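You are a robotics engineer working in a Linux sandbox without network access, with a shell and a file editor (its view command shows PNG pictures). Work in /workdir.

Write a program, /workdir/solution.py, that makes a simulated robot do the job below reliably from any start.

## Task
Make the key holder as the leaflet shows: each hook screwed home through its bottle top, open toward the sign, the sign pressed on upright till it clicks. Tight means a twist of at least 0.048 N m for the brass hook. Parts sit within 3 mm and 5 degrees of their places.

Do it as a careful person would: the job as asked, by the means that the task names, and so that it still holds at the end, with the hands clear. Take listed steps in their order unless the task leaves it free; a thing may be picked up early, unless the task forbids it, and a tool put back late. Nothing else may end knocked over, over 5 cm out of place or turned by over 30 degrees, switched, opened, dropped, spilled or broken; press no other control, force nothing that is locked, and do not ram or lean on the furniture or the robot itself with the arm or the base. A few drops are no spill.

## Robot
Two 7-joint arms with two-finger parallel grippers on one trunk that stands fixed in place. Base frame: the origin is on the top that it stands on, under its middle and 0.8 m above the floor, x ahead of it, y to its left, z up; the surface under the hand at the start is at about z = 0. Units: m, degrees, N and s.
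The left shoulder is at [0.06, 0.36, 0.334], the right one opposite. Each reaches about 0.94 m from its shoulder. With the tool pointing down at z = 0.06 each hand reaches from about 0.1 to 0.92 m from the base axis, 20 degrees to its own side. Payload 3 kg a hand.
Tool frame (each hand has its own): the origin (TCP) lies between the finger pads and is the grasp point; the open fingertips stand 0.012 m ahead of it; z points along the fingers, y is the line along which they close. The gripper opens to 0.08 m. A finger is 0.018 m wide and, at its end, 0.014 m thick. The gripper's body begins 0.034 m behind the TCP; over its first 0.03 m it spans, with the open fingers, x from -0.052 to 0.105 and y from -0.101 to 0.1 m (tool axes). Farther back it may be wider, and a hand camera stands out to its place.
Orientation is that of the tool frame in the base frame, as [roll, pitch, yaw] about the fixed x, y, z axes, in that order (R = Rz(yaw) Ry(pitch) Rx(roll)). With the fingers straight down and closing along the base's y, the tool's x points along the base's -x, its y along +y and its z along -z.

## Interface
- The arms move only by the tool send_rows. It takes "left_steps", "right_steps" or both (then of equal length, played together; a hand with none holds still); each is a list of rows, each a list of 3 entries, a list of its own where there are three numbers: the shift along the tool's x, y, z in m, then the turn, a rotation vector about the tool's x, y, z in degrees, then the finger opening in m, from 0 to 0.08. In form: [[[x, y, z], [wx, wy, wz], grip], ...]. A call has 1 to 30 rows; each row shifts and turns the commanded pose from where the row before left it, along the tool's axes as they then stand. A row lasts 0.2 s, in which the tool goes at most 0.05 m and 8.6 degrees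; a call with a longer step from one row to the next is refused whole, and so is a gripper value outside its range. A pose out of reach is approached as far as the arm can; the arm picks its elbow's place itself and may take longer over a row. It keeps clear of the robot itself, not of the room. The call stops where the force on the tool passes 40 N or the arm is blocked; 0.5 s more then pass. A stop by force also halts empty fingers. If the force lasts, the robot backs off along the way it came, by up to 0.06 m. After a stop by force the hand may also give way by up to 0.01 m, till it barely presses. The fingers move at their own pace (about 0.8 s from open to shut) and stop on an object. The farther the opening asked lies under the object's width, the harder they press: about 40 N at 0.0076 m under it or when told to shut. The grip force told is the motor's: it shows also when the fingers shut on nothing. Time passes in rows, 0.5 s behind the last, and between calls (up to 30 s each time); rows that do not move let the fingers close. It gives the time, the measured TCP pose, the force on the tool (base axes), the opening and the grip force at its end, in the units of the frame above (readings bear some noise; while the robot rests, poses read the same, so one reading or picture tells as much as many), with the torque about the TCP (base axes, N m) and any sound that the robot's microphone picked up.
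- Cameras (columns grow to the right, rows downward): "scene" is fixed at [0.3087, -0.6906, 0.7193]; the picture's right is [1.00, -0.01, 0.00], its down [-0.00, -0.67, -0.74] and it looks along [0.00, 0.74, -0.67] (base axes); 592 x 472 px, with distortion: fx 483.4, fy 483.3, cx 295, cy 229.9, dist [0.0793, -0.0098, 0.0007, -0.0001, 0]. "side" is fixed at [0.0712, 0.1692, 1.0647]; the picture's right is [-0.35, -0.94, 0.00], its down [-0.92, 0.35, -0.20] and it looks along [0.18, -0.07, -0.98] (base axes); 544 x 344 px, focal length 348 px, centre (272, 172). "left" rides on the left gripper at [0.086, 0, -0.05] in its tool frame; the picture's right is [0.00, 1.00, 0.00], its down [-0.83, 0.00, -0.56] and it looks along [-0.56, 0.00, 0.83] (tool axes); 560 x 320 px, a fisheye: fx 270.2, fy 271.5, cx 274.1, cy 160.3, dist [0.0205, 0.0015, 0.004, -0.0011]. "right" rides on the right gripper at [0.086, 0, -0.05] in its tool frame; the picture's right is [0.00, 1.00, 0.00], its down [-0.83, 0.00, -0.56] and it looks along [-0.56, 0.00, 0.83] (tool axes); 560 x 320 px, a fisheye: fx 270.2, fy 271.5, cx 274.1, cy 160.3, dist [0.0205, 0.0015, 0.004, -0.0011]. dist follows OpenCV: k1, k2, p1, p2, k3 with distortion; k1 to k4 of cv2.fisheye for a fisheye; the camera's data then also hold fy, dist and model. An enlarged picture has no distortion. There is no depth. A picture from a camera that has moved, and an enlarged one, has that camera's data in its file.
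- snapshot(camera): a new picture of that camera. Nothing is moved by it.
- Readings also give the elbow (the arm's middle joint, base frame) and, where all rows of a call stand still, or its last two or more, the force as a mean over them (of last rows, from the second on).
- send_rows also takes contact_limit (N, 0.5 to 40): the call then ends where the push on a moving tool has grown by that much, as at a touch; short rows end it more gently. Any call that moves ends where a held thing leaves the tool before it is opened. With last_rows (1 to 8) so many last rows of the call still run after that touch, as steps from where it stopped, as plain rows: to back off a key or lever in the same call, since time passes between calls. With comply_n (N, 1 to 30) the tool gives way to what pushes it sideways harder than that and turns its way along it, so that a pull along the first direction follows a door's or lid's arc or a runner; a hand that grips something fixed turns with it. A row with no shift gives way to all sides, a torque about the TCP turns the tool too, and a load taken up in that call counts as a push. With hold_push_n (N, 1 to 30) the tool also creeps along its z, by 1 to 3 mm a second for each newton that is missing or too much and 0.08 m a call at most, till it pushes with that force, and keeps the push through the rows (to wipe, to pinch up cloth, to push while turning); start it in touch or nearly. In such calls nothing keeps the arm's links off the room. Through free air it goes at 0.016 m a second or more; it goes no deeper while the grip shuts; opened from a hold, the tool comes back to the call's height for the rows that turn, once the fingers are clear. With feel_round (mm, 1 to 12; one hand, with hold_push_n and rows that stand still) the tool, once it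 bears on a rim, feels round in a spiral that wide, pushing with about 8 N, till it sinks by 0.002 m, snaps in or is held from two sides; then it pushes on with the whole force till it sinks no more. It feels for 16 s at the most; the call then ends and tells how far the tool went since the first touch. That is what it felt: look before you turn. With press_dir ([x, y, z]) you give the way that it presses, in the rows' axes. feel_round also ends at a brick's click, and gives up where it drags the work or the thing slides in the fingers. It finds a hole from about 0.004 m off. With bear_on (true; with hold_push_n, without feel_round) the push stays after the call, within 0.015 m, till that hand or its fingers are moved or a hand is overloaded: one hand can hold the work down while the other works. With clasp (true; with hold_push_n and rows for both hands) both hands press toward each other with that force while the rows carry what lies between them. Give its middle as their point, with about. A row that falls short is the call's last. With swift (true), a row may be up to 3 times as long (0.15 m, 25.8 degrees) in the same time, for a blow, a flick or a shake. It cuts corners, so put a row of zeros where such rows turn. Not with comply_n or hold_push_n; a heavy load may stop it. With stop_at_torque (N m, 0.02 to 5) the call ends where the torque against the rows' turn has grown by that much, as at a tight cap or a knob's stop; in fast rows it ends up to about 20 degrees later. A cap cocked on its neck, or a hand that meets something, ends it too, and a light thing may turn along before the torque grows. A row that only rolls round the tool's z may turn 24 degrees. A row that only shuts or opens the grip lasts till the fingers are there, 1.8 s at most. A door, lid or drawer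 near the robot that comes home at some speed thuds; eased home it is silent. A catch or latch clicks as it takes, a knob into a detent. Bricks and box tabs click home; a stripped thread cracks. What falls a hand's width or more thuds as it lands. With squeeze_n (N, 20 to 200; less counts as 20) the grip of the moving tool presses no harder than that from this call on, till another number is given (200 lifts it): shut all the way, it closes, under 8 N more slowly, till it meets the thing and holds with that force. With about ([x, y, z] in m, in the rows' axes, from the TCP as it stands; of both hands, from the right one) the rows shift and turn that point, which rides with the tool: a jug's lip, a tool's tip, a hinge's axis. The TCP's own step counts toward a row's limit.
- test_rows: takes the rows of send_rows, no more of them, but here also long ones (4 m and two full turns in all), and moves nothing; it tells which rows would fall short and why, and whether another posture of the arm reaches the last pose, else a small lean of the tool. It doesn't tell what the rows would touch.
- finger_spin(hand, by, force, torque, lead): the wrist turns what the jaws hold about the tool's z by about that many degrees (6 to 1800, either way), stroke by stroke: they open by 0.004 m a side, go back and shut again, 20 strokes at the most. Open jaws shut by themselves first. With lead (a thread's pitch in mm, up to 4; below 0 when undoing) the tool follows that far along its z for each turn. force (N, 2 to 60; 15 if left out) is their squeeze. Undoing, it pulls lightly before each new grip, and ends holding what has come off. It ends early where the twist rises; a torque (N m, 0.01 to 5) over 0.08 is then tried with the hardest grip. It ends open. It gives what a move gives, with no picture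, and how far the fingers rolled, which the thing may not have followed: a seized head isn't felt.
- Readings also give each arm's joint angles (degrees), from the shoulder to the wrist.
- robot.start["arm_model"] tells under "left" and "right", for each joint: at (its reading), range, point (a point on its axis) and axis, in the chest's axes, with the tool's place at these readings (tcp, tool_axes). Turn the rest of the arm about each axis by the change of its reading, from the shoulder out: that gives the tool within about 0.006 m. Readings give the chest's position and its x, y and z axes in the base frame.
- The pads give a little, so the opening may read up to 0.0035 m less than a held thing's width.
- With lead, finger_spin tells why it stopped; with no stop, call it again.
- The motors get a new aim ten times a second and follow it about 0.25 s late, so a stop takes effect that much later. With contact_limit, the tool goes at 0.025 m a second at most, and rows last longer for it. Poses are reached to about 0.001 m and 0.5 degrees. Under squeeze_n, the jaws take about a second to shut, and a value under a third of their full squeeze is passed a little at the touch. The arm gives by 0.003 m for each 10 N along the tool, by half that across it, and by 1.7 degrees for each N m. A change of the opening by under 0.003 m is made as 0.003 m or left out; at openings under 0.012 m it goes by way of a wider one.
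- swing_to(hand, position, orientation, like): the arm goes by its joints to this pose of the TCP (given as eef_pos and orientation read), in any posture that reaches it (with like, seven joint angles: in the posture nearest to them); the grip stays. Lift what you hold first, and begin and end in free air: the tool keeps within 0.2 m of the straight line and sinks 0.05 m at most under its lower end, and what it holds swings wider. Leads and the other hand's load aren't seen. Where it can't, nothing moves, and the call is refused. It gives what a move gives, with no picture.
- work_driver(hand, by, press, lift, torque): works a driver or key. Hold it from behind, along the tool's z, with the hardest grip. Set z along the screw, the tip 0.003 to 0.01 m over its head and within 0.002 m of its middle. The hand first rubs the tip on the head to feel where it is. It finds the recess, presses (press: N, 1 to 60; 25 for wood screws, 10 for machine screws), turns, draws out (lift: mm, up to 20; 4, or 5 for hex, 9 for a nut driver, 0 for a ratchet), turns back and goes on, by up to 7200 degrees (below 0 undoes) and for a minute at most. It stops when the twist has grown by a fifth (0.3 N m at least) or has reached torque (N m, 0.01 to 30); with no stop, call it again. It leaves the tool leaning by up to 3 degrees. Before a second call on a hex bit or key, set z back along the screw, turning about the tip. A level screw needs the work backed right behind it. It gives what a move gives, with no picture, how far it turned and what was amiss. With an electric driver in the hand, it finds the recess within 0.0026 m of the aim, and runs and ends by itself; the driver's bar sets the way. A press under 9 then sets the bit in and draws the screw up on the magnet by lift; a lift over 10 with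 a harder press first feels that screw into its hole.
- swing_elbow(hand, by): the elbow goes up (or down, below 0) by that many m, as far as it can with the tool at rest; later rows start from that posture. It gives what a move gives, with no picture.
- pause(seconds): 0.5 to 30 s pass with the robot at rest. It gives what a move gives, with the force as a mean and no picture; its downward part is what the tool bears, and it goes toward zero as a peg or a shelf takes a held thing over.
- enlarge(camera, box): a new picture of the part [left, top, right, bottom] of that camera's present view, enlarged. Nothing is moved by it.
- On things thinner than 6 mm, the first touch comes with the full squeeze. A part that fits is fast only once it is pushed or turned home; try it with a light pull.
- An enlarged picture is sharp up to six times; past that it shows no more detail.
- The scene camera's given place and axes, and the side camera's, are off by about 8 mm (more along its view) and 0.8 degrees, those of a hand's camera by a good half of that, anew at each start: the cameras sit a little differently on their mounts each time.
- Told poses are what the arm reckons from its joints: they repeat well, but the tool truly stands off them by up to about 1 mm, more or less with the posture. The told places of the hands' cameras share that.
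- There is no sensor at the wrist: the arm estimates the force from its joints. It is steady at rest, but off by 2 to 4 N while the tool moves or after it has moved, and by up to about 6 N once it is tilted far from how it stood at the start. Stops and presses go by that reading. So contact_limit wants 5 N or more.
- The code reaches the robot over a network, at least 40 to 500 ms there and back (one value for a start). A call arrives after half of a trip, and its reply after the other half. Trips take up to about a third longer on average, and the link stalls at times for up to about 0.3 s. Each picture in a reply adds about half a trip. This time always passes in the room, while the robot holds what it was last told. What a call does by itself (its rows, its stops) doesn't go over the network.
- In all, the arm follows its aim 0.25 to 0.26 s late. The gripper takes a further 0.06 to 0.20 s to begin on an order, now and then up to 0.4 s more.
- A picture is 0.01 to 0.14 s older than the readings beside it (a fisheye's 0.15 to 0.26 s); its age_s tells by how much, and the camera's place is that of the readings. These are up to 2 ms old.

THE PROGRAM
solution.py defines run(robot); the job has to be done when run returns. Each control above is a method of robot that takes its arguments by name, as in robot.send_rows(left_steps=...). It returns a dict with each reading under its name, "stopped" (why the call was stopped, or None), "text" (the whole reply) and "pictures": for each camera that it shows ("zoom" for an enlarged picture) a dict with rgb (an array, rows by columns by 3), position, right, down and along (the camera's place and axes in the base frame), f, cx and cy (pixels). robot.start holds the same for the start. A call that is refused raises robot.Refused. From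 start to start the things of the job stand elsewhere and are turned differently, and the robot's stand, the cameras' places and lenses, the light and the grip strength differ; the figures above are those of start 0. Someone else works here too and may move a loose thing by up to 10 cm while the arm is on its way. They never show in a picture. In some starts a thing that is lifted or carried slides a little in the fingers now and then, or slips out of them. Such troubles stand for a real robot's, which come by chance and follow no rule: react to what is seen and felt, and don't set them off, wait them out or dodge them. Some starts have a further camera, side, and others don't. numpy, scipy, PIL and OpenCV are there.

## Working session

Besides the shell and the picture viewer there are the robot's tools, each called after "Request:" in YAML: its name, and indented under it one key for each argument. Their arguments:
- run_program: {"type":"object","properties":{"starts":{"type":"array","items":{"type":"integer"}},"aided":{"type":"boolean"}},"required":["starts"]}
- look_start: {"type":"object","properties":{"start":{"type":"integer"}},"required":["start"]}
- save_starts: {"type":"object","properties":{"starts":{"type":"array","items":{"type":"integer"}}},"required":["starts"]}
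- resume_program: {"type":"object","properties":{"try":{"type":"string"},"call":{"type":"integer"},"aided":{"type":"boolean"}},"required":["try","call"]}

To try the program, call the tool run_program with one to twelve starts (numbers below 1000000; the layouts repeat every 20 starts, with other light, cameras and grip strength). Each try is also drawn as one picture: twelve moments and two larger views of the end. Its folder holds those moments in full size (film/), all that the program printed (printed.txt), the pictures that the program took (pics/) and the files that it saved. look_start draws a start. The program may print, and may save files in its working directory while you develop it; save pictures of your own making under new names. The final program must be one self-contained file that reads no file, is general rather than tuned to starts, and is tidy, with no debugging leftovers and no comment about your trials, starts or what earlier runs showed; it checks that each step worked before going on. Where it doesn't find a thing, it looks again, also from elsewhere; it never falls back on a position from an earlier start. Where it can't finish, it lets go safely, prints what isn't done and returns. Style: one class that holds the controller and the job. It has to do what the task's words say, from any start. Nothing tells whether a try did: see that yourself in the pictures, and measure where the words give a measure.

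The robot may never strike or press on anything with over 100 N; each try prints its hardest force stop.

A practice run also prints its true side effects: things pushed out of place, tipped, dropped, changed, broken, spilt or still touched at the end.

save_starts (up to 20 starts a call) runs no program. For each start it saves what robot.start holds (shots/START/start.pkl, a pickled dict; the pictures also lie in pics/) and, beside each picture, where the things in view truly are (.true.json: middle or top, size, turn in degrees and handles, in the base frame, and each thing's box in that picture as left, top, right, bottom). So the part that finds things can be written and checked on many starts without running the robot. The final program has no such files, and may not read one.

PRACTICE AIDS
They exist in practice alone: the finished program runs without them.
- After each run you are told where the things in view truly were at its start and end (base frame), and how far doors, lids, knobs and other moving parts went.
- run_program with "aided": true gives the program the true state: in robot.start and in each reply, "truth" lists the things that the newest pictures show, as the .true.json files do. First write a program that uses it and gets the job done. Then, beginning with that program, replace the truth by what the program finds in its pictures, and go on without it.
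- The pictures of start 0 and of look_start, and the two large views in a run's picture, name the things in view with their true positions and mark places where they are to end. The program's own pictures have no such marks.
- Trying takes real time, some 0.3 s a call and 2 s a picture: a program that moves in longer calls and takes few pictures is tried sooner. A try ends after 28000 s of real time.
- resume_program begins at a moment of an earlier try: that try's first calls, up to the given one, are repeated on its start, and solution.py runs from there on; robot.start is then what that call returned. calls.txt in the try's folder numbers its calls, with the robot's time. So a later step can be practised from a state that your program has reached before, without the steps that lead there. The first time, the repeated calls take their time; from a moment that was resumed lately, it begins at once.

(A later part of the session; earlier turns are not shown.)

Request:
run_program:
  starts: [321,323,325,328,330,331,332,334,336,337,338,339]
  aided: false

```text
start 321: the program ran to its end; ended at 1062 s after 520 calls; force stops 0; side effects: none; picture: runs/074_start321/film.png
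truly, at the start (base frame, m): drilled red top middle [0.279, 0.387, 0.015], turned 156.0 degrees; drilled orange top middle [0.384, 0.416, 0.012], turned -129.0 degrees; drilled yellow top middle [0.469, 0.394, 0.015], turned -92.0 degrees; drilled green top middle [0.422, 0.319, 0.015], turned 160.0 degrees; drilled blue top middle [0.189, 0.126, 0.015], turned -178.0 degrees; brass hook middle [0.425, 0.21, 0.061], turned -90.0 degrees; brass hook middle [0.425, 0.135, 0.061], turned -90.0 degrees; brass hook middle [0.425, 0.06, 0.061], turned -90.0 degrees; brass hook middle [0.425, -0.015, 0.061], turned -90.0 degrees; brass hook middle [0.425, -0.09, 0.061], turned -90.0 degrees; white sign middle [0.372, -0.236, 0.016], turned -81.0 degrees; key holder leaflet middle [0.655, 0.186, 0.133], turned -82.0 degrees; orange spray button middle [0.77, -0.42, 0.19], slid to -0.0 (shut 0.0, open 0.003); orange spray paint can middle [0.77, -0.42, 0.09], turned -90.0 degrees; cordless screwdriver middle [0.488, -0.457, 0.13], turned -28.0 degrees; bit holder middle [0.57, -0.501, 0.189], turned to 0.0 degrees (shut 0.0, open 360.0)
truly, at the end (base frame, m): drilled red top middle [0.274, 0.21, 0.029], turned 126.0 degrees; drilled orange top middle [0.273, 0.135, 0.029], turned 163.0 degrees; drilled yellow top middle [0.273, 0.06, 0.029], turned -152.0 degrees; drilled green top middle [0.273, -0.016, 0.029], turned 101.0 degrees; drilled blue top middle [0.272, -0.09, 0.029], turned 151.0 degrees; brass hook middle [0.274, 0.21, 0.063], turned -90.0 degrees; brass hook middle [0.273, 0.135, 0.063], turned -90.0 degrees; brass hook middle [0.273, 0.06, 0.063], turned -90.0 degrees; brass hook middle [0.272, -0.015, 0.063], turned -90.0 degrees; brass hook middle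 [0.272, -0.09, 0.063], turned -90.0 degrees; white sign middle [0.327, 0.06, 0.034], turned -90.0 degrees; bit holder middle [0.57, -0.501, 0.189], turned to 0.0 degrees (shut 0.0, open 360.0); direction switch middle [0.483, -0.459, 0.16], slid to 0.0 (shut 0.0, open 0.008); cordless screwdriver middle [0.488, -0.457, 0.13], turned -28.0 degrees; screwdriver trigger middle [0.498, -0.462, 0.14], slid to -0.0 (shut 0.0, open 0.008); sponge middle [0.475, -0.65, 0.016]
truly, parts that move: orange spray button slides from 0 (shut) to 3 (open) mm: -0 at the start, -0 to -0 on the way, -0 at the end; bit holder turns from 0 (shut) to 360 (open) degrees: 0 at the start, 0 to 0 on the way, 0 at the end; direction switch slides from 0 (shut) to 8 (open) mm: 0 at the start, 0 to 0 on the way, 0 at the end; screwdriver trigger slides from 0 (shut) to 8 (open) mm: -0 at the start, -0 to -0 on the way, -0 at the end
A step went wrong: the fingers missed the red top
The key holder is made.

start 323: the program ran to its end; ended at 1157 s after 514 calls; force stops 0; side effects: none; picture: runs/074_start323/film.png
truly, at the start (base frame, m): drilled red top middle [0.302, 0.266, 0.012], turned -35.0 degrees; drilled orange top middle [0.187, -0.034, 0.015], turned -23.0 degrees; drilled yellow top middle [0.201, 0.029, 0.015], turned 44.0 degrees; drilled green top middle [0.37, 0.142, 0.015], turned 95.0 degrees; drilled blue top middle [0.179, 0.213, 0.012], turned 37.0 degrees; brass hook middle [0.425, 0.06, 0.061], turned -90.0 degrees; brass hook middle [0.425, -0.015, 0.061], turned -90.0 degrees; brass hook middle [0.425, -0.09, 0.061], turned -90.0 degrees; brass hook middle [0.425, -0.165, 0.061], turned -90.0 degrees; brass hook middle [0.425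, -0.24, 0.061], turned -90.0 degrees; white sign middle [0.398, -0.364, 0.016], turned -125.0 degrees; key holder leaflet middle [0.648, 0.057, 0.133], turned -94.0 degrees; cordless screwdriver middle [0.488, -0.607, 0.13], turned -28.0 degrees; direction switch middle [0.483, -0.609, 0.16], slid to 0.0 (shut 0.0, open 0.008); screwdriver trigger middle [0.498, -0.612, 0.14], slid to -0.0 (shut 0.0, open 0.008); bit holder middle [0.57, -0.651, 0.189], turned to 0.0 degrees (shut 0.0, open 360.0)
truly, at the end (base frame, m): drilled red top middle [0.273, 0.06, 0.029], turned -55.0 degrees; drilled orange top middle [0.274, -0.015, 0.029], turned -8.0 degrees; drilled yellow top middle [0.274, -0.089, 0.029], turned 43.0 degrees; drilled green top middle [0.274, -0.164, 0.029], turned 65.0 degrees; drilled blue top middle [0.275, -0.239, 0.029], turned 4.0 degrees; brass hook middle [0.273, 0.06, 0.063], turned -90.0 degrees; brass hook middle [0.273, -0.015, 0.063], turned -90.0 degrees; brass hook middle [0.274, -0.09, 0.063], turned -90.0 degrees; brass hook middle [0.274, -0.165, 0.063], turned -89.0 degrees; brass hook middle [0.274, -0.24, 0.063], turned -90.0 degrees; white sign middle [0.327, -0.089, 0.034], turned -90.0 degrees; cordless screwdriver middle [0.488, -0.607, 0.13], turned -28.0 degrees; bit holder middle [0.57, -0.651, 0.189], turned to 0.0 degrees (shut 0.0, open 360.0); screwdriver trigger middle [0.498, -0.612, 0.14], slid to -0.0 (shut 0.0, open 0.008); battery pack middle [0.487, -0.607, 0.03], turned -28.0 degrees; silver top board middle [0.36, 0.545, 0.024], turned -88.0 degrees
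truly, parts that move: direction switch slides from 0 (shut) to 8 (open) mm: 0 at the start, 0 to 0 on the way, 0 at the end; screwdriver trigger slides from 0 (shut) to 8 (open) mm: -0 at the start, -0 to -0 on the way, -0 at the end; bit holder turns from 0 (shut) to 360 (open) degrees: 0 at the start, 0 to 0 on the way, 0 at the end; orange spray button slides from 0 (shut) to 3 (open) mm: -0 at the start, -0 to -0 on the way, -0 at the end
The key holder is made.

start 325: the program ran to its end; ended at 1161 s after 515 calls; force stops 0; side effects: none; picture: runs/074_start325/film.png
truly, at the start (base frame, m): drilled red top middle [0.393, 0.346, 0.015], turned -170.0 degrees; drilled orange top middle [0.213, 0.315, 0.015], turned -127.0 degrees; drilled yellow top middle [0.254, 0.247, 0.015], turned -104.0 degrees; drilled green top middle [0.18, 0.108, 0.013], turned 39.0 degrees; drilled blue top middle [0.28, 0.366, 0.013], turned 168.0 degrees; brass hook middle [0.425, 0.16, 0.061], turned -90.0 degrees; brass hook middle [0.425, 0.085, 0.061], turned -90.0 degrees; brass hook middle [0.425, 0.01, 0.061], turned -90.0 degrees; brass hook middle [0.425, -0.065, 0.061], turned -90.0 degrees; brass hook middle [0.425, -0.14, 0.061], turned -90.0 degrees; white sign middle [0.359, -0.29, 0.016], turned -79.0 degrees; key holder leaflet middle [0.688, 0.127, 0.133], turned -90.0 degrees; key holder board middle [0.33, 0.01, 0.017], turned -90.0 degrees; wooden batten middle [0.355, 0.53, 0.01], turned -89.0 degrees; teal plaque middle [0.295, 0.01, 0.022], turned -90.0 degrees; silver top board middle [0.36, 0.645, 0.024], turned -88.0 degrees
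truly, at the end (base frame, m): drilled red top middle [0.274, 0.16, 0.029], turned -176.0 degrees; drilled orange top middle [0.274, 0.085, 0.029], turned -157.0 degrees; drilled yellow top middle [0.274, 0.01, 0.029], turned -121.0 degrees; drilled green top middle [0.273, -0.065, 0.029], turned -1.0 degrees; drilled blue top middle [0.272, -0.14, 0.029], turned 61.0 degrees; brass hook middle [0.274, 0.16, 0.063], turned -90.0 degrees; brass hook middle [0.274, 0.085, 0.063], turned -91.0 degrees; brass hook middle [0.273, 0.01, 0.063], turned -90.0 degrees; brass hook middle [0.273, -0.065, 0.063], turned -90.0 degrees; brass hook middle [0.272, -0.14, 0.063], turned -90.0 degrees; white sign middle [0.327, 0.009, 0.034], turned -90.0 degrees; bit holder middle [0.57, -0.551, 0.189], turned to 0.0 degrees (shut 0.0, open 360.0); direction switch middle [0.483, -0.509, 0.16], slid to 0.0 (shut 0.0, open 0.008); cordless screwdriver middle [0.488, -0.507, 0.13], turned -28.0 degrees; silver top board middle [0.36, 0.645, 0.024], turned -88.0 degrees; battery pack middle [0.487, -0.507, 0.03], turned -28.0 degrees
truly, parts that move: screwdriver trigger slides from 0 (shut) to 8 (open) mm: -0 at the start, -0 to -0 on the way, -0 at the end; bit holder turns from 0 (shut) to 360 (open) degrees: 0 at the start, 0 to 0 on the way, 0 at the end; direction switch slides from 0 (shut) to 8 (open) mm: 0 at the start, 0 to 0 on the way, 0 at the end
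The key holder is made.

start 328: the program ran to its end; ended at 1267 s after 552 calls; force stops 0; side effects: none; picture: runs/074_start328/film.png
truly, at the start (base frame, m): drilled red top middle [0.386, 0.192, 0.015], turned 47.0 degrees; drilled orange top middle [0.379, 0.107, 0.015], turned -7.0 degrees; drilled yellow top middle [0.189, 0.252, 0.015], turned 41.0 degrees; drilled green top middle [0.215, 0.158, 0.015], turned 168.0 degrees; drilled blue top middle [0.326, 0.254, 0.015], turned -11.0 degrees; brass hook middle [0.425, 0.06, 0.061], turned -90.0 degrees; brass hook middle [0.425, -0.015, 0.061], turned -90.0 degrees; brass hook middle [0.425, -0.09, 0.061], turned -90.0 degrees; brass hook middle [0.425, -0.165, 0.061], turned -90.0 degrees; brass hook middle [0.425, -0.24, 0.061], turned -90.0 degrees; white sign middle [0.3, -0.405, 0.016], turned 76.0 degrees; orange spray button middle [0.77, -0.57, 0.19], slid to -0.0 (shut 0.0, open 0.003); cordless screwdriver middle [0.488, -0.607, 0.13], turned -28.0 degrees; direction switch middle [0.483, -0.609, 0.16], slid to 0.0 (shut 0.0, open 0.008); screwdriver trigger middle [0.498, -0.612, 0.14], slid to -0.0 (shut 0.0, open 0.008); bit holder middle [0.57, -0.651, 0.189], turned to 0.0 degrees (shut 0.0, open 360.0)
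truly, at the end (base frame, m): drilled red top middle [0.274, 0.06, 0.029], turned 48.0 degrees; drilled orange top middle [0.274, -0.015, 0.029], turned 8.0 degrees; drilled yellow top middle [0.274, -0.09, 0.029], turned -95.0 degrees; drilled green top middle [0.274, -0.165, 0.029], turned 48.0 degrees; drilled blue top middle [0.274, -0.24, 0.029], turned -55.0 degrees; brass hook middle [0.274, 0.06, 0.063], turned -90.0 degrees; brass hook middle [0.274, -0.015, 0.063], turned -90.0 degrees; brass hook middle [0.274, -0.09, 0.063], turned -89.0 degrees; brass hook middle [0.274, -0.165, 0.063], turned -90.0 degrees; brass hook middle [0.274, -0.24, 0.063], turned -90.0 degrees; white sign middle [0.328, -0.09, 0.034], turned -90.0 degrees; direction switch middle [0.483, -0.609, 0.16], slid to 0.0 (shut 0.0, open 0.008); cordless screwdriver middle [0.488, -0.607, 0.13], turned -28.0 degrees; bit holder middle [0.57, -0.651, 0.189], turned to 0.0 degrees (shut 0.0, open 360.0); screwdriver trigger middle [0.498, -0.612, 0.14], slid to -0.0 (shut 0.0, open 0.008); battery pack middle [0.487, -0.607, 0.03], turned -28.0 degrees
truly, parts that move: orange spray button slides from 0 (shut) to 3 (open) mm: -0 at the start, -0 to -0 on the way, -0 at the end; direction switch slides from 0 (shut) to 8 (open) mm: 0 at the start, 0 to 0 on the way, 0 at the end; screwdriver trigger slides from 0 (shut) to 8 (open) mm: -0 at the start, -0 to -0 on the way, -0 at the end; bit holder turns from 0 (shut) to 360 (open) degrees: 0 at the start, 0 to 0 on the way, 0 at the end
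A step went wrong: a pose was out of reach
The key holder is made.

start 330: the program ran to its end; ended at 480 s after 221 calls; force stops 0; side effects: none; picture: runs/074_start330/film.png
truly, at the start (base frame, m): drilled red top middle [0.341, 0.252, 0.015], turned -13.0 degrees; drilled orange top middle [0.178, 0.269, 0.012], turned -21.0 degrees; drilled yellow top middle [0.291, 0.347, 0.015], turned 123.0 degrees; drilled green top middle [0.207, 0.326, 0.015], turned 36.0 degrees; drilled blue top middle [0.48, 0.345, 0.013], turned -145.0 degrees; brass hook middle [0.425, 0.16, 0.061], turned -90.0 degrees; brass hook middle [0.425, 0.085, 0.061], turned -90.0 degrees; brass hook middle [0.425, 0.01, 0.061], turned -90.0 degrees; brass hook middle [0.425, -0.065, 0.061], turned -90.0 degrees; brass hook middle [0.425, -0.14, 0.061], turned -90.0 degrees; white sign middle [0.257, -0.33, 0.016], turned 22.0 degrees; key holder leaflet middle [0.691, 0.184, 0.133], turned -80.0 degrees; silver top board middle [0.36, 0.645, 0.024], turned -89.0 degrees; key holder board middle [0.33, 0.01, 0.017], turned -90.0 degrees; wooden hanger middle [0.668, 0.649, 0.006], turned -88.0 degrees; teal plaque middle [0.295, 0.01, 0.022], turned -90.0 degrees
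truly, at the end (base frame, m): drilled red top middle [0.273, 0.16, 0.029], turned -14.0 degrees; drilled orange top middle [0.273, 0.085, 0.029], turned 89.0 degrees; drilled yellow top middle [0.274, 0.01, 0.029], turned 107.0 degrees; drilled green top middle [0.274, -0.065, 0.029], turned 7.0 degrees; drilled blue top middle [0.531, 0.307, 0.006], turned -124.0 degrees; brass hook middle [0.425, 0.16, 0.061], turned -90.0 degrees; brass hook middle [0.425, 0.085, 0.061], turned -90.0 degrees; brass hook middle [0.425, 0.01, 0.061], turned -90.0 degrees; brass hook middle [0.425, -0.065, 0.061], turned -90.0 degrees; brass hook middle [0.425, -0.14, 0.061], turned -90.0 degrees; white sign middle [0.257, -0.33, 0.016], turned 22.0 degrees; bit holder middle [0.57, -0.551, 0.189], turned to 0.0 degrees (shut 0.0, open 360.0); direction switch middle [0.483, -0.509, 0.16], slid to 0.0 (shut 0.0, open 0.008); cordless screwdriver middle [0.488, -0.507, 0.13], turned -28.0 degrees; screwdriver trigger middle [0.498, -0.512, 0.14], slid to -0.0 (shut 0.0, open 0.008); silver top board middle [0.36, 0.645, 0.024], turned -89.0 degrees
truly, parts that move: bit holder turns from 0 (shut) to 360 (open) degrees: 0 at the start, 0 to 0 on the way, 0 at the end; direction switch slides from 0 (shut) to 8 (open) mm: 0 at the start, 0 to 0 on the way, 0 at the end; screwdriver trigger slides from 0 (shut) to 8 (open) mm: -0 at the start, -0 to -0 on the way, -0 at the end
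A step went wrong: a pose was out of reach
A step went wrong: no hand can get at the blue top
A step went wrong: no hand can get at the blue top
A step went wrong: no hand can get at the blue top
A step went wrong: no hand can get at the blue top
A step went wrong: no hand can get at the blue top
A step went wrong: no hand can get at the blue top
A step went wrong: no hand can get at the blue top
A step went wrong: no hand can get at the blue top
A step went wrong: no hand can get at the blue top
A step went wrong: no hand can get at the blue top
A step went wrong: no hand can get at the blue top
A step went wrong: no hand can get at the blue top
Not done: the blue top is not in place; the sign is not in place; the red hook is not in place; the orange hook is not in place; the yellow hook is not in place; the green hook is not in place; the blue hook is not in place.

start 331: the program ran to its end; ended at 1411 s after 541 calls; force stops 0; side effects: none; picture: runs/074_start331/film.png
truly, at the start (base frame, m): drilled red top middle [0.308, 0.219, 0.015], turned -88.0 degrees; drilled orange top middle [0.397, 0.212, 0.015], turned -74.0 degrees; drilled yellow top middle [0.284, 0.319, 0.011], turned -94.0 degrees; drilled green top middle [0.462, 0.276, 0.015], turned -148.0 degrees; drilled blue top middle [0.339, 0.27, 0.015], turned -134.0 degrees; brass hook middle [0.425, 0.11, 0.061], turned -90.0 degrees; brass hook middle [0.425, 0.035, 0.061], turned -90.0 degrees; brass hook middle [0.425, -0.04, 0.061], turned -90.0 degrees; brass hook middle [0.425, -0.115, 0.061], turned -90.0 degrees; brass hook middle [0.425, -0.19, 0.061], turned -90.0 degrees; white sign middle [0.209, -0.084, 0.016], turned -89.0 degrees; key holder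 leaflet middle [0.651, 0.139, 0.133], turned -98.0 degrees; key holder board middle [0.33, -0.04, 0.017], turned -90.0 degrees; teal plaque middle [0.295, -0.04, 0.022], turned -90.0 degrees; wooden batten middle [0.355, 0.48, 0.01], turned -89.0 degrees; silver top board middle [0.36, 0.595, 0.024], turned -89.0 degrees
truly, at the end (base frame, m): drilled red top middle [0.274, 0.109, 0.029], turned -71.0 degrees; drilled orange top middle [0.274, 0.035, 0.029], turned -74.0 degrees; drilled yellow top middle [0.274, -0.04, 0.029], turned -170.0 degrees; drilled green top middle [0.275, -0.116, 0.029], turned 168.0 degrees; drilled blue top middle [0.275, -0.191, 0.029], turned -178.0 degrees; brass hook middle [0.274, 0.109, 0.063], turned -90.0 degrees; brass hook middle [0.274, 0.034, 0.063], turned -90.0 degrees; brass hook middle [0.274, -0.041, 0.063], turned -90.0 degrees; brass hook middle [0.274, -0.116, 0.063], turned -90.0 degrees; brass hook middle [0.274, -0.191, 0.063], turned -90.0 degrees; white sign middle [0.328, -0.041, 0.034], turned -90.0 degrees; direction switch middle [0.483, -0.559, 0.16], slid to 0.0 (shut 0.0, open 0.008); bit holder middle [0.57, -0.601, 0.189], turned to 0.0 degrees (shut 0.0, open 360.0); cordless screwdriver middle [0.488, -0.557, 0.13], turned -28.0 degrees; silver top board middle [0.36, 0.595, 0.024], turned -89.0 degrees; battery pack middle [0.487, -0.557, 0.03], turned -28.0 degrees
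truly, parts that move: bit holder turns from 0 (shut) to 360 (open) degrees: 0 at the start, 0 to 0 on the way, 0 at the end; direction switch slides from 0 (shut) to 8 (open) mm: 0 at the start, 0 to 0 on the way, 0 at the end
The key holder is made.

start 332: the program ran to its end; ended at 1315 s after 518 calls; force stops 0; side effects: none; picture: runs/074_start332/film.png
truly, at the start (base frame, m): drilled red top middle [0.178, 0.154, 0.012], turned 173.0 degrees; drilled orange top middle [0.18, 0.317, 0.013], turned 6.0 degrees; drilled yellow top middle [0.424, 0.321, 0.015], turned 55.0 degrees; drilled green top middle [0.398, 0.243, 0.015], turned 60.0 degrees; drilled blue top middle [0.241, 0.33, 0.015], turned 132.0 degrees; brass hook middle [0.425, 0.16, 0.061], turned -90.0 degrees; brass hook middle [0.425, 0.085, 0.061], turned -90.0 degrees; brass hook middle [0.425, 0.01, 0.061], turned -90.0 degrees; brass hook middle [0.425, -0.065, 0.061], turned -90.0 degrees; brass hook middle [0.425, -0.14, 0.061], turned -90.0 degrees; white sign middle [0.3, -0.349, 0.013], turned -179.0 degrees; key holder leaflet middle [0.614, 0.116, 0.133], turned -90.0 degrees; key holder board middle [0.33, 0.01, 0.017], turned -90.0 degrees; orange spray button middle [0.77, -0.47, 0.19], slid to -0.0 (shut 0.0, open 0.003); teal plaque middle [0.295, 0.01, 0.022], turned -90.0 degrees; wooden hanger middle [0.668, 0.649, 0.006], turned -88.0 degrees
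truly, at the end (base frame, m): drilled red top middle [0.274, 0.161, 0.029], turned 138.0 degrees; drilled orange top middle [0.274, 0.086, 0.029], turned 127.0 degrees; drilled yellow top middle [0.273, 0.011, 0.029], turned 14.0 degrees; drilled green top middle [0.273, -0.064, 0.029], turned 14.0 degrees; drilled blue top middle [0.272, -0.139, 0.029], turned 102.0 degrees; brass hook middle [0.274, 0.161, 0.063], turned -90.0 degrees; brass hook middle [0.274, 0.086, 0.063], turned -90.0 degrees; brass hook middle [0.273, 0.011, 0.063], turned -90.0 degrees; brass hook middle [0.273, -0.064, 0.063], turned -90.0 degrees; brass hook middle [0.272, -0.139, 0.063], turned -90.0 degrees; white sign middle [0.327, 0.01, 0.034], turned -90.0 degrees; bit holder middle [0.57, -0.551, 0.189], turned to 0.0 degrees (shut 0.0, open 360.0); direction switch middle [0.483, -0.509, 0.16], slid to 0.0 (shut 0.0, open 0.008); cordless screwdriver middle [0.488, -0.507, 0.13], turned -28.0 degrees; screwdriver trigger middle [0.498, -0.512, 0.14], slid to -0.0 (shut 0.0, open 0.008); silver top board middle [0.36, 0.645, 0.024], turned -89.0 degrees
truly, parts that move: orange spray button slides from 0 (shut) to 3 (open) mm: -0 at the start, -0 to -0 on the way, -0 at the end; bit holder turns from 0 (shut) to 360 (open) degrees: 0 at the start, 0 to 0 on the way, 0 at the end; screwdriver trigger slides from 0 (shut) to 8 (open) mm: -0 at the start, -0 to -0 on the way, -0 at the end; direction switch slides from 0 (shut) to 8 (open) mm: 0 at the start, 0 to 0 on the way, 0 at the end
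The key holder is made.

start 334: the program ran to its end; ended at 1188 s after 473 calls; force stops 0; side effects: none; picture: runs/074_start334/film.png
truly, at the start (base frame, m): drilled red top middle [0.314, 0.247, 0.015], turned 92.0 degrees; drilled orange top middle [0.366, 0.261, 0.015], turned 14.0 degrees; drilled yellow top middle [0.219, 0.26, 0.015], turned -45.0 degrees; drilled green top middle [0.191, 0.034, 0.015], turned 48.0 degrees; drilled blue top middle [0.384, 0.367, 0.012], turned 80.0 degrees; brass hook middle [0.425, 0.16, 0.061], turned -90.0 degrees; brass hook middle [0.425, 0.085, 0.061], turned -90.0 degrees; brass hook middle [0.425, 0.01, 0.061], turned -90.0 degrees; brass hook middle [0.425, -0.065, 0.061], turned -90.0 degrees; brass hook middle [0.425, -0.14, 0.061], turned -90.0 degrees; white sign middle [0.398, -0.322, 0.016], turned 69.0 degrees; key holder leaflet middle [0.694, 0.173, 0.133], turned -73.0 degrees; key holder board middle [0.33, 0.01, 0.017], turned -90.0 degrees; teal plaque middle [0.295, 0.01, 0.022], turned -90.0 degrees; wooden hanger middle [0.668, 0.649, 0.006], turned -88.0 degrees; silver top board middle [0.36, 0.645, 0.024], turned -89.0 degrees
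truly, at the end (base frame, m): drilled red top middle [0.274, 0.161, 0.029], turned 98.0 degrees; drilled orange top middle [0.274, 0.085, 0.029], turned 13.0 degrees; drilled yellow top middle [0.273, 0.01, 0.029], turned -60.0 degrees; drilled green top middle [0.272, -0.064, 0.029], turned 36.0 degrees; drilled blue top middle [0.272, -0.14, 0.029], turned -11.0 degrees; brass hook middle [0.274, 0.161, 0.063], turned -90.0 degrees; brass hook middle [0.274, 0.086, 0.063], turned -90.0 degrees; brass hook middle [0.273, 0.011, 0.063], turned -90.0 degrees; brass hook middle [0.273, -0.064, 0.063], turned -90.0 degrees; brass hook middle [0.273, -0.139, 0.063], turned -90.0 degrees; white sign middle [0.327, 0.01, 0.034], turned -90.0 degrees; bit holder middle [0.57, -0.551, 0.189], turned to 0.0 degrees (shut 0.0, open 360.0); direction switch middle [0.483, -0.509, 0.16], slid to 0.0 (shut 0.0, open 0.008); cordless screwdriver middle [0.488, -0.507, 0.13], turned -28.0 degrees; screwdriver trigger middle [0.498, -0.512, 0.14], slid to -0.0 (shut 0.0, open 0.008); silver top board middle [0.36, 0.645, 0.024], turned -89.0 degrees
truly, parts that move: bit holder turns from 0 (shut) to 360 (open) degrees: 0 at the start, 0 to 0 on the way, 0 at the end; direction switch slides from 0 (shut) to 8 (open) mm: 0 at the start, 0 to 0 on the way, 0 at the end; screwdriver trigger slides from 0 (shut) to 8 (open) mm: -0 at the start, -0 to -0 on the way, -0 at the end
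The key holder is made.

start 336: the program ran to its end; ended at 1234 s after 512 calls; force stops 0; side effects: none; picture: runs/074_start336/film.png
truly, at the start (base frame, m): drilled red top middle [0.434, 0.368, 0.012], turned -177.0 degrees; drilled orange top middle [0.187, 0.043, 0.015], turned 81.0 degrees; drilled yellow top middle [0.202, 0.1, 0.015], turned 160.0 degrees; drilled green top middle [0.196, 0.365, 0.013], turned -147.0 degrees; drilled blue top middle [0.261, 0.316, 0.015], turned 46.0 degrees; brass hook middle [0.425, 0.16, 0.061], turned -90.0 degrees; brass hook middle [0.425, 0.085, 0.061], turned -90.0 degrees; brass hook middle [0.425, 0.01, 0.061], turned -90.0 degrees; brass hook middle [0.425, -0.065, 0.061], turned -90.0 degrees; brass hook middle [0.425, -0.14, 0.061], turned -90.0 degrees; white sign middle [0.323, -0.292, 0.016], turned -151.0 degrees; key holder leaflet middle [0.688, 0.096, 0.133], turned -75.0 degrees; key holder board middle [0.33, 0.01, 0.017], turned -90.0 degrees; wooden hanger middle [0.668, 0.649, 0.006], turned -88.0 degrees; teal plaque middle [0.295, 0.01, 0.022], turned -90.0 degrees; silver top board middle [0.36, 0.645, 0.024], turned -88.0 degrees
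truly, at the end (base frame, m): drilled red top middle [0.274, 0.161, 0.029], turned -87.0 degrees; drilled orange top middle [0.274, 0.085, 0.029], turned 66.0 degrees; drilled yellow top middle [0.274, 0.01, 0.029], turned 147.0 degrees; drilled green top middle [0.275, -0.065, 0.029], turned 127.0 degrees; drilled blue top middle [0.274, -0.14, 0.029], turned 15.0 degrees; brass hook middle [0.274, 0.16, 0.063], turned -90.0 degrees; brass hook middle [0.274, 0.085, 0.063], turned -90.0 degrees; brass hook middle [0.274, 0.01, 0.063], turned -90.0 degrees; brass hook middle [0.274, -0.065, 0.063], turned -90.0 degrees; brass hook middle [0.274, -0.14, 0.063], turned -90.0 degrees; white sign middle [0.328, 0.01, 0.034], turned -90.0 degrees; bit holder middle [0.57, -0.551, 0.189], turned to 0.0 degrees (shut 0.0, open 360.0); direction switch middle [0.483, -0.509, 0.16], slid to 0.0 (shut 0.0, open 0.008); cordless screwdriver middle [0.488, -0.507, 0.13], turned -28.0 degrees; silver top board middle [0.36, 0.645, 0.024], turned -88.0 degrees; battery pack middle [0.487, -0.507, 0.03], turned -28.0 degrees
truly, parts that move: direction switch slides from 0 (shut) to 8 (open) mm: 0 at the start, 0 to 0 on the way, 0 at the end; bit holder turns from 0 (shut) to 360 (open) degrees: 0 at the start, 0 to 0 on the way, 0 at the end; screwdriver trigger slides from 0 (shut) to 8 (open) mm: -0 at the start, -0 to -0 on the way, -0 at the end
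A step went wrong: a pose was out of reach
The key holder is made.

start 337: the program ran to its end; ended at 1277 s after 517 calls; force stops 0; side effects: none; picture: runs/074_start337/film.png
truly, at the start (base frame, m): drilled red top middle [0.331, 0.234, 0.015], turned -12.0 degrees; drilled orange top middle [0.266, 0.174, 0.015], turned 178.0 degrees; drilled yellow top middle [0.201, -0.02, 0.015], turned -109.0 degrees; drilled green top middle [0.18, 0.041, 0.013], turned -106.0 degrees; drilled blue top middle [0.188, 0.21, 0.015], turned 165.0 degrees; brass hook middle [0.425, 0.06, 0.061], turned -90.0 degrees; brass hook middle [0.425, -0.015, 0.061], turned -90.0 degrees; brass hook middle [0.425, -0.09, 0.061], turned -90.0 degrees; brass hook middle [0.425, -0.165, 0.061], turned -90.0 degrees; brass hook middle [0.425, -0.24, 0.061], turned -90.0 degrees; white sign middle [0.41, -0.348, 0.016], turned -112.0 degrees; key holder leaflet middle [0.71, -0.001, 0.133], turned -96.0 degrees; cordless screwdriver middle [0.488, -0.607, 0.13], turned -28.0 degrees; direction switch middle [0.483, -0.609, 0.16], slid to 0.0 (shut 0.0, open 0.008); screwdriver trigger middle [0.498, -0.612, 0.14], slid to -0.0 (shut 0.0, open 0.008); bit holder middle [0.57, -0.651, 0.189], turned to 0.0 degrees (shut 0.0, open 360.0)
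truly, at the end (base frame, m): drilled red top middle [0.274, 0.06, 0.029], turned -11.0 degrees; drilled orange top middle [0.274, -0.015, 0.029], turned 164.0 degrees; drilled yellow top middle [0.273, -0.09, 0.029], turned -125.0 degrees; drilled green top middle [0.273, -0.166, 0.029], turned 122.0 degrees; drilled blue top middle [0.272, -0.24, 0.029], turned 120.0 degrees; brass hook middle [0.274, 0.059, 0.063], turned -90.0 degrees; brass hook middle [0.274, -0.016, 0.063], turned -90.0 degrees; brass hook middle [0.273, -0.091, 0.063], turned -90.0 degrees; brass hook middle [0.273, -0.166, 0.063], turned -90.0 degrees; brass hook middle [0.272, -0.241, 0.063], turned -90.0 degrees; white sign middle [0.327, -0.091, 0.034], turned -90.0 degrees; cordless screwdriver middle [0.488, -0.607, 0.13], turned -28.0 degrees; bit holder middle [0.57, -0.651, 0.189], turned to 0.0 degrees (shut 0.0, open 360.0); battery pack middle [0.487, -0.607, 0.03], turned -28.0 degrees; silver top board middle [0.36, 0.545, 0.024], turned -88.0 degrees; orange spray button middle [0.77, -0.57, 0.19], slid to -0.0 (shut 0.0, open 0.003)
truly, parts that move: direction switch slides from 0 (shut) to 8 (open) mm: 0 at the start, 0 to 0 on the way, 0 at the end; screwdriver trigger slides from 0 (shut) to 8 (open) mm: -0 at the start, -0 to -0 on the way, -0 at the end; bit holder turns from 0 (shut) to 360 (open) degrees: 0 at the start, 0 to 0 on the way, 0 at the end; orange spray button slides from 0 (shut) to 3 (open) mm: -0 at the start, -0 to -0 on the way, -0 at the end
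The key holder is made.

start 338: the program ran to its end; ended at 1087 s after 502 calls; force stops 0; side effects: none; picture: runs/074_start338/film.png
truly, at the start (base frame, m): drilled red top middle [0.445, 0.391, 0.015], turned -171.0 degrees; drilled orange top middle [0.193, 0.386, 0.015], turned -62.0 degrees; drilled yellow top middle [0.413, 0.315, 0.015], turned -90.0 degrees; drilled green top middle [0.332, 0.356, 0.015], turned 98.0 degrees; drilled blue top middle [0.18, 0.194, 0.013], turned 151.0 degrees; brass hook middle [0.425, 0.21, 0.061], turned -90.0 degrees; brass hook middle [0.425, 0.135, 0.061], turned -90.0 degrees; brass hook middle [0.425, 0.06, 0.061], turned -90.0 degrees; brass hook middle [0.425, -0.015, 0.061], turned -90.0 degrees; brass hook middle [0.425, -0.09, 0.061], turned -90.0 degrees; white sign middle [0.323, -0.186, 0.016], turned 165.0 degrees; key holder leaflet middle [0.71, 0.142, 0.133], turned -71.0 degrees; key holder board middle [0.33, 0.06, 0.017], turned -90.0 degrees; silver top board middle [0.36, 0.695, 0.024], turned -89.0 degrees; orange spray button middle [0.77, -0.42, 0.19], slid to -0.0 (shut 0.0, open 0.003); wooden hanger middle [0.668, 0.699, 0.006], turned -88.0 degrees
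truly, at the end (base frame, m): drilled red top middle [0.274, 0.209, 0.029], turned 120.0 degrees; drilled orange top middle [0.273, 0.134, 0.029], turned -62.0 degrees; drilled yellow top middle [0.273, 0.059, 0.029], turned -134.0 degrees; drilled green top middle [0.272, -0.016, 0.029], turned 82.0 degrees; drilled blue top middle [0.272, -0.091, 0.029], turned 140.0 degrees; brass hook middle [0.274, 0.209, 0.063], turned -91.0 degrees; brass hook middle [0.273, 0.134, 0.063], turned -91.0 degrees; brass hook middle [0.273, 0.059, 0.063], turned -90.0 degrees; brass hook middle [0.272, -0.016, 0.063], turned -90.0 degrees; brass hook middle [0.272, -0.091, 0.063], turned -90.0 degrees; white sign middle [0.327, 0.059, 0.034], turned -90.0 degrees; bit holder middle [0.57, -0.501, 0.189], turned to 0.0 degrees (shut 0.0, open 360.0); direction switch middle [0.483, -0.459, 0.16], slid to 0.0 (shut 0.0, open 0.008); cordless screwdriver middle [0.488, -0.457, 0.13], turned -28.0 degrees; screwdriver trigger middle [0.498, -0.462, 0.14], slid to -0.0 (shut 0.0, open 0.008); sponge middle [0.475, -0.65, 0.016]
truly, parts that move: orange spray button slides from 0 (shut) to 3 (open) mm: -0 at the start, -0 to -0 on the way, -0 at the end; direction switch slides from 0 (shut) to 8 (open) mm: 0 at the start, 0 to 0 on the way, 0 at the end; screwdriver trigger slides from 0 (shut) to 8 (open) mm: -0 at the start, -0 to -0 on the way, -0 at the end; bit holder turns from 0 (shut) to 360 (open) degrees: 0 at the start, 0 to 0 on the way, 0 at the end
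The key holder is made.

start 339: the program ran to its end; ended at 1114 s after 512 calls; force stops 0; side effects: none; picture: runs/074_start339/film.png
truly, at the start (base frame, m): drilled red top middle [0.41, 0.415, 0.013], turned -41.0 degrees; drilled orange top middle [0.199, 0.183, 0.015], turned 46.0 degrees; drilled yellow top middle [0.201, 0.298, 0.015], turned -39.0 degrees; drilled green top middle [0.26, 0.415, 0.013], turned 8.0 degrees; drilled blue top middle [0.357, 0.418, 0.012], turned 87.0 degrees; brass hook middle [0.425, 0.21, 0.061], turned -90.0 degrees; brass hook middle [0.425, 0.135, 0.061], turned -90.0 degrees; brass hook middle [0.425, 0.06, 0.061], turned -90.0 degrees; brass hook middle [0.425, -0.015, 0.061], turned -90.0 degrees; brass hook middle [0.425, -0.09, 0.061], turned -90.0 degrees; white sign middle [0.253, -0.192, 0.016], turned 149.0 degrees; key holder board middle [0.33, 0.06, 0.017], turned -90.0 degrees; key holder leaflet middle [0.694, 0.189, 0.133], turned -88.0 degrees; teal plaque middle [0.295, 0.06, 0.022], turned -90.0 degrees; silver top board middle [0.36, 0.695, 0.024], turned -89.0 degrees; wooden hanger middle [0.668, 0.699, 0.006], turned -88.0 degrees
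truly, at the end (base frame, m): drilled red top middle [0.274, 0.209, 0.029], turned -122.0 degrees; drilled orange top middle [0.274, 0.134, 0.029], turned 31.0 degrees; drilled yellow top middle [0.273, 0.059, 0.029], turned -68.0 degrees; drilled green top middle [0.273, -0.016, 0.029], turned -96.0 degrees; drilled blue top middle [0.272, -0.091, 0.029], turned -14.0 degrees; brass hook middle [0.274, 0.209, 0.063], turned -91.0 degrees; brass hook middle [0.274, 0.134, 0.063], turned -90.0 degrees; brass hook middle [0.273, 0.059, 0.063], turned -90.0 degrees; brass hook middle [0.273, -0.016, 0.063], turned -90.0 degrees; brass hook middle [0.272, -0.091, 0.063], turned -90.0 degrees; white sign middle [0.327, 0.059, 0.034], turned -90.0 degrees; bit holder middle [0.57, -0.501, 0.189], turned to 0.0 degrees (shut 0.0, open 360.0); direction switch middle [0.483, -0.459, 0.16], slid to 0.0 (shut 0.0, open 0.008); cordless screwdriver middle [0.488, -0.457, 0.13], turned -28.0 degrees; screwdriver trigger middle [0.498, -0.462, 0.14], slid to -0.0 (shut 0.0, open 0.008); sponge middle [0.475, -0.65, 0.016]
truly, parts that move: bit holder turns from 0 (shut) to 360 (open) degrees: 0 at the start, 0 to 0 on the way, 0 at the end; direction switch slides from 0 (shut) to 8 (open) mm: 0 at the start, 0 to 0 on the way, 0 at the end; screwdriver trigger slides from 0 (shut) to 8 (open) mm: -0 at the start, -0 to -0 on the way, -0 at the end
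The key holder is made.
```

```bash
cd /workdir && cmp solution.py tmp/solution_074_clean.py && echo same; cat runs/074_start330/printed.txt | head -30; tail -60 runs/074_start330/calls.txt | cut -c1-160; ls runs/074_start330/pics | tail -30; ls runs/074_start330
```

```text
same
A step went wrong: a pose was out of reach
A step went wrong: no hand can get at the blue top
A step went wrong: no hand can get at the blue top
A step went wrong: no hand can get at the blue top
A step went wrong: no hand can get at the blue top
A step went wrong: no hand can get at the blue top
A step went wrong: no hand can get at the blue top
A step went wrong: no hand can get at the blue top
A step went wrong: no hand can get at the blue top
A step went wrong: no hand can get at the blue top
A step went wrong: no hand can get at the blue top
A step went wrong: no hand can get at the blue top
A step went wrong: no hand can get at the blue top
Not done: the blue top is not in place; the sign is not in place; the red hook is not in place; the orange hook is not in place; the yellow hook is not in place; the green hook is not in place; the blue hook is not in place.
162 277.7 s send_rows
163 277.8 s snapshot
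164 278.1 s enlarge
165 282.7 s send_rows
166 284.4 s test_rows
167 287.6 s send_rows
168 288.2 s test_rows
169 292.4 s send_rows
170 292.5 s snapshot
171 292.7 s enlarge
172 294.0 s test_rows
173 296.8 s send_rows
174 296.8 s snapshot
175 297.0 s enlarge
176 309.9 s test_rows
177 311.1 s send_rows
178 311.1 s snapshot
179 311.3 s enlarge
180 327.6 s test_rows
181 328.8 s send_rows
182 328.9 s snapshot
183 329.1 s enlarge
184 343.7 s test_rows
185 344.9 s send_rows
186 345.0 s snapshot
187 345.3 s enlarge
188 359.1 s test_rows
189 360.2 s send_rows
190 360.3 s snapshot
191 360.6 s enlarge
192 373.1 s test_rows
193 374.3 s send_rows
194 374.3 s snapshot
195 374.5 s enlarge
196 386.7 s test_rows
197 387.9 s send_rows
198 387.9 s snapshot
199 388.1 s enlarge
200 399.8 s test_rows
201 401.0 s send_rows
202 401.1 s snapshot
203 401.3 s enlarge
204 413.7 s test_rows
205 414.9 s send_rows
206 415.0 s snapshot
207 415.2 s enlarge
208 427.8 s test_rows
209 429.0 s send_rows
210 429.1 s snapshot
211 429.2 s enlarge
212 441.0 s test_rows
213 442.2 s send_rows
214 442.2 s snapshot
215 442.4 s enlarge
216 454.8 s test_rows
217 456.0 s send_rows
218 456.0 s snapshot
219 456.3 s enlarge
220 475.6 s send_rows
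221 480.1 s swing_to
225_zoom.json
225_zoom.png
229_left.json
229_left.png
230_zoom.json
230_zoom.png
233_left.json
233_left.png
234_zoom.json
234_zoom.png
238_left.json
238_left.png
239_zoom.json
239_zoom.png
242_left.json
242_left.png
243_zoom.json
243_zoom.png
247_left.json
247_left.png
248_zoom.json
248_zoom.png
251_left.json
251_left.png
252_zoom.json
252_zoom.png
256_left.json
256_left.png
257_zoom.json
257_zoom.png
calls.txt
film
film.png
pics
printed.txt
solution.py
```

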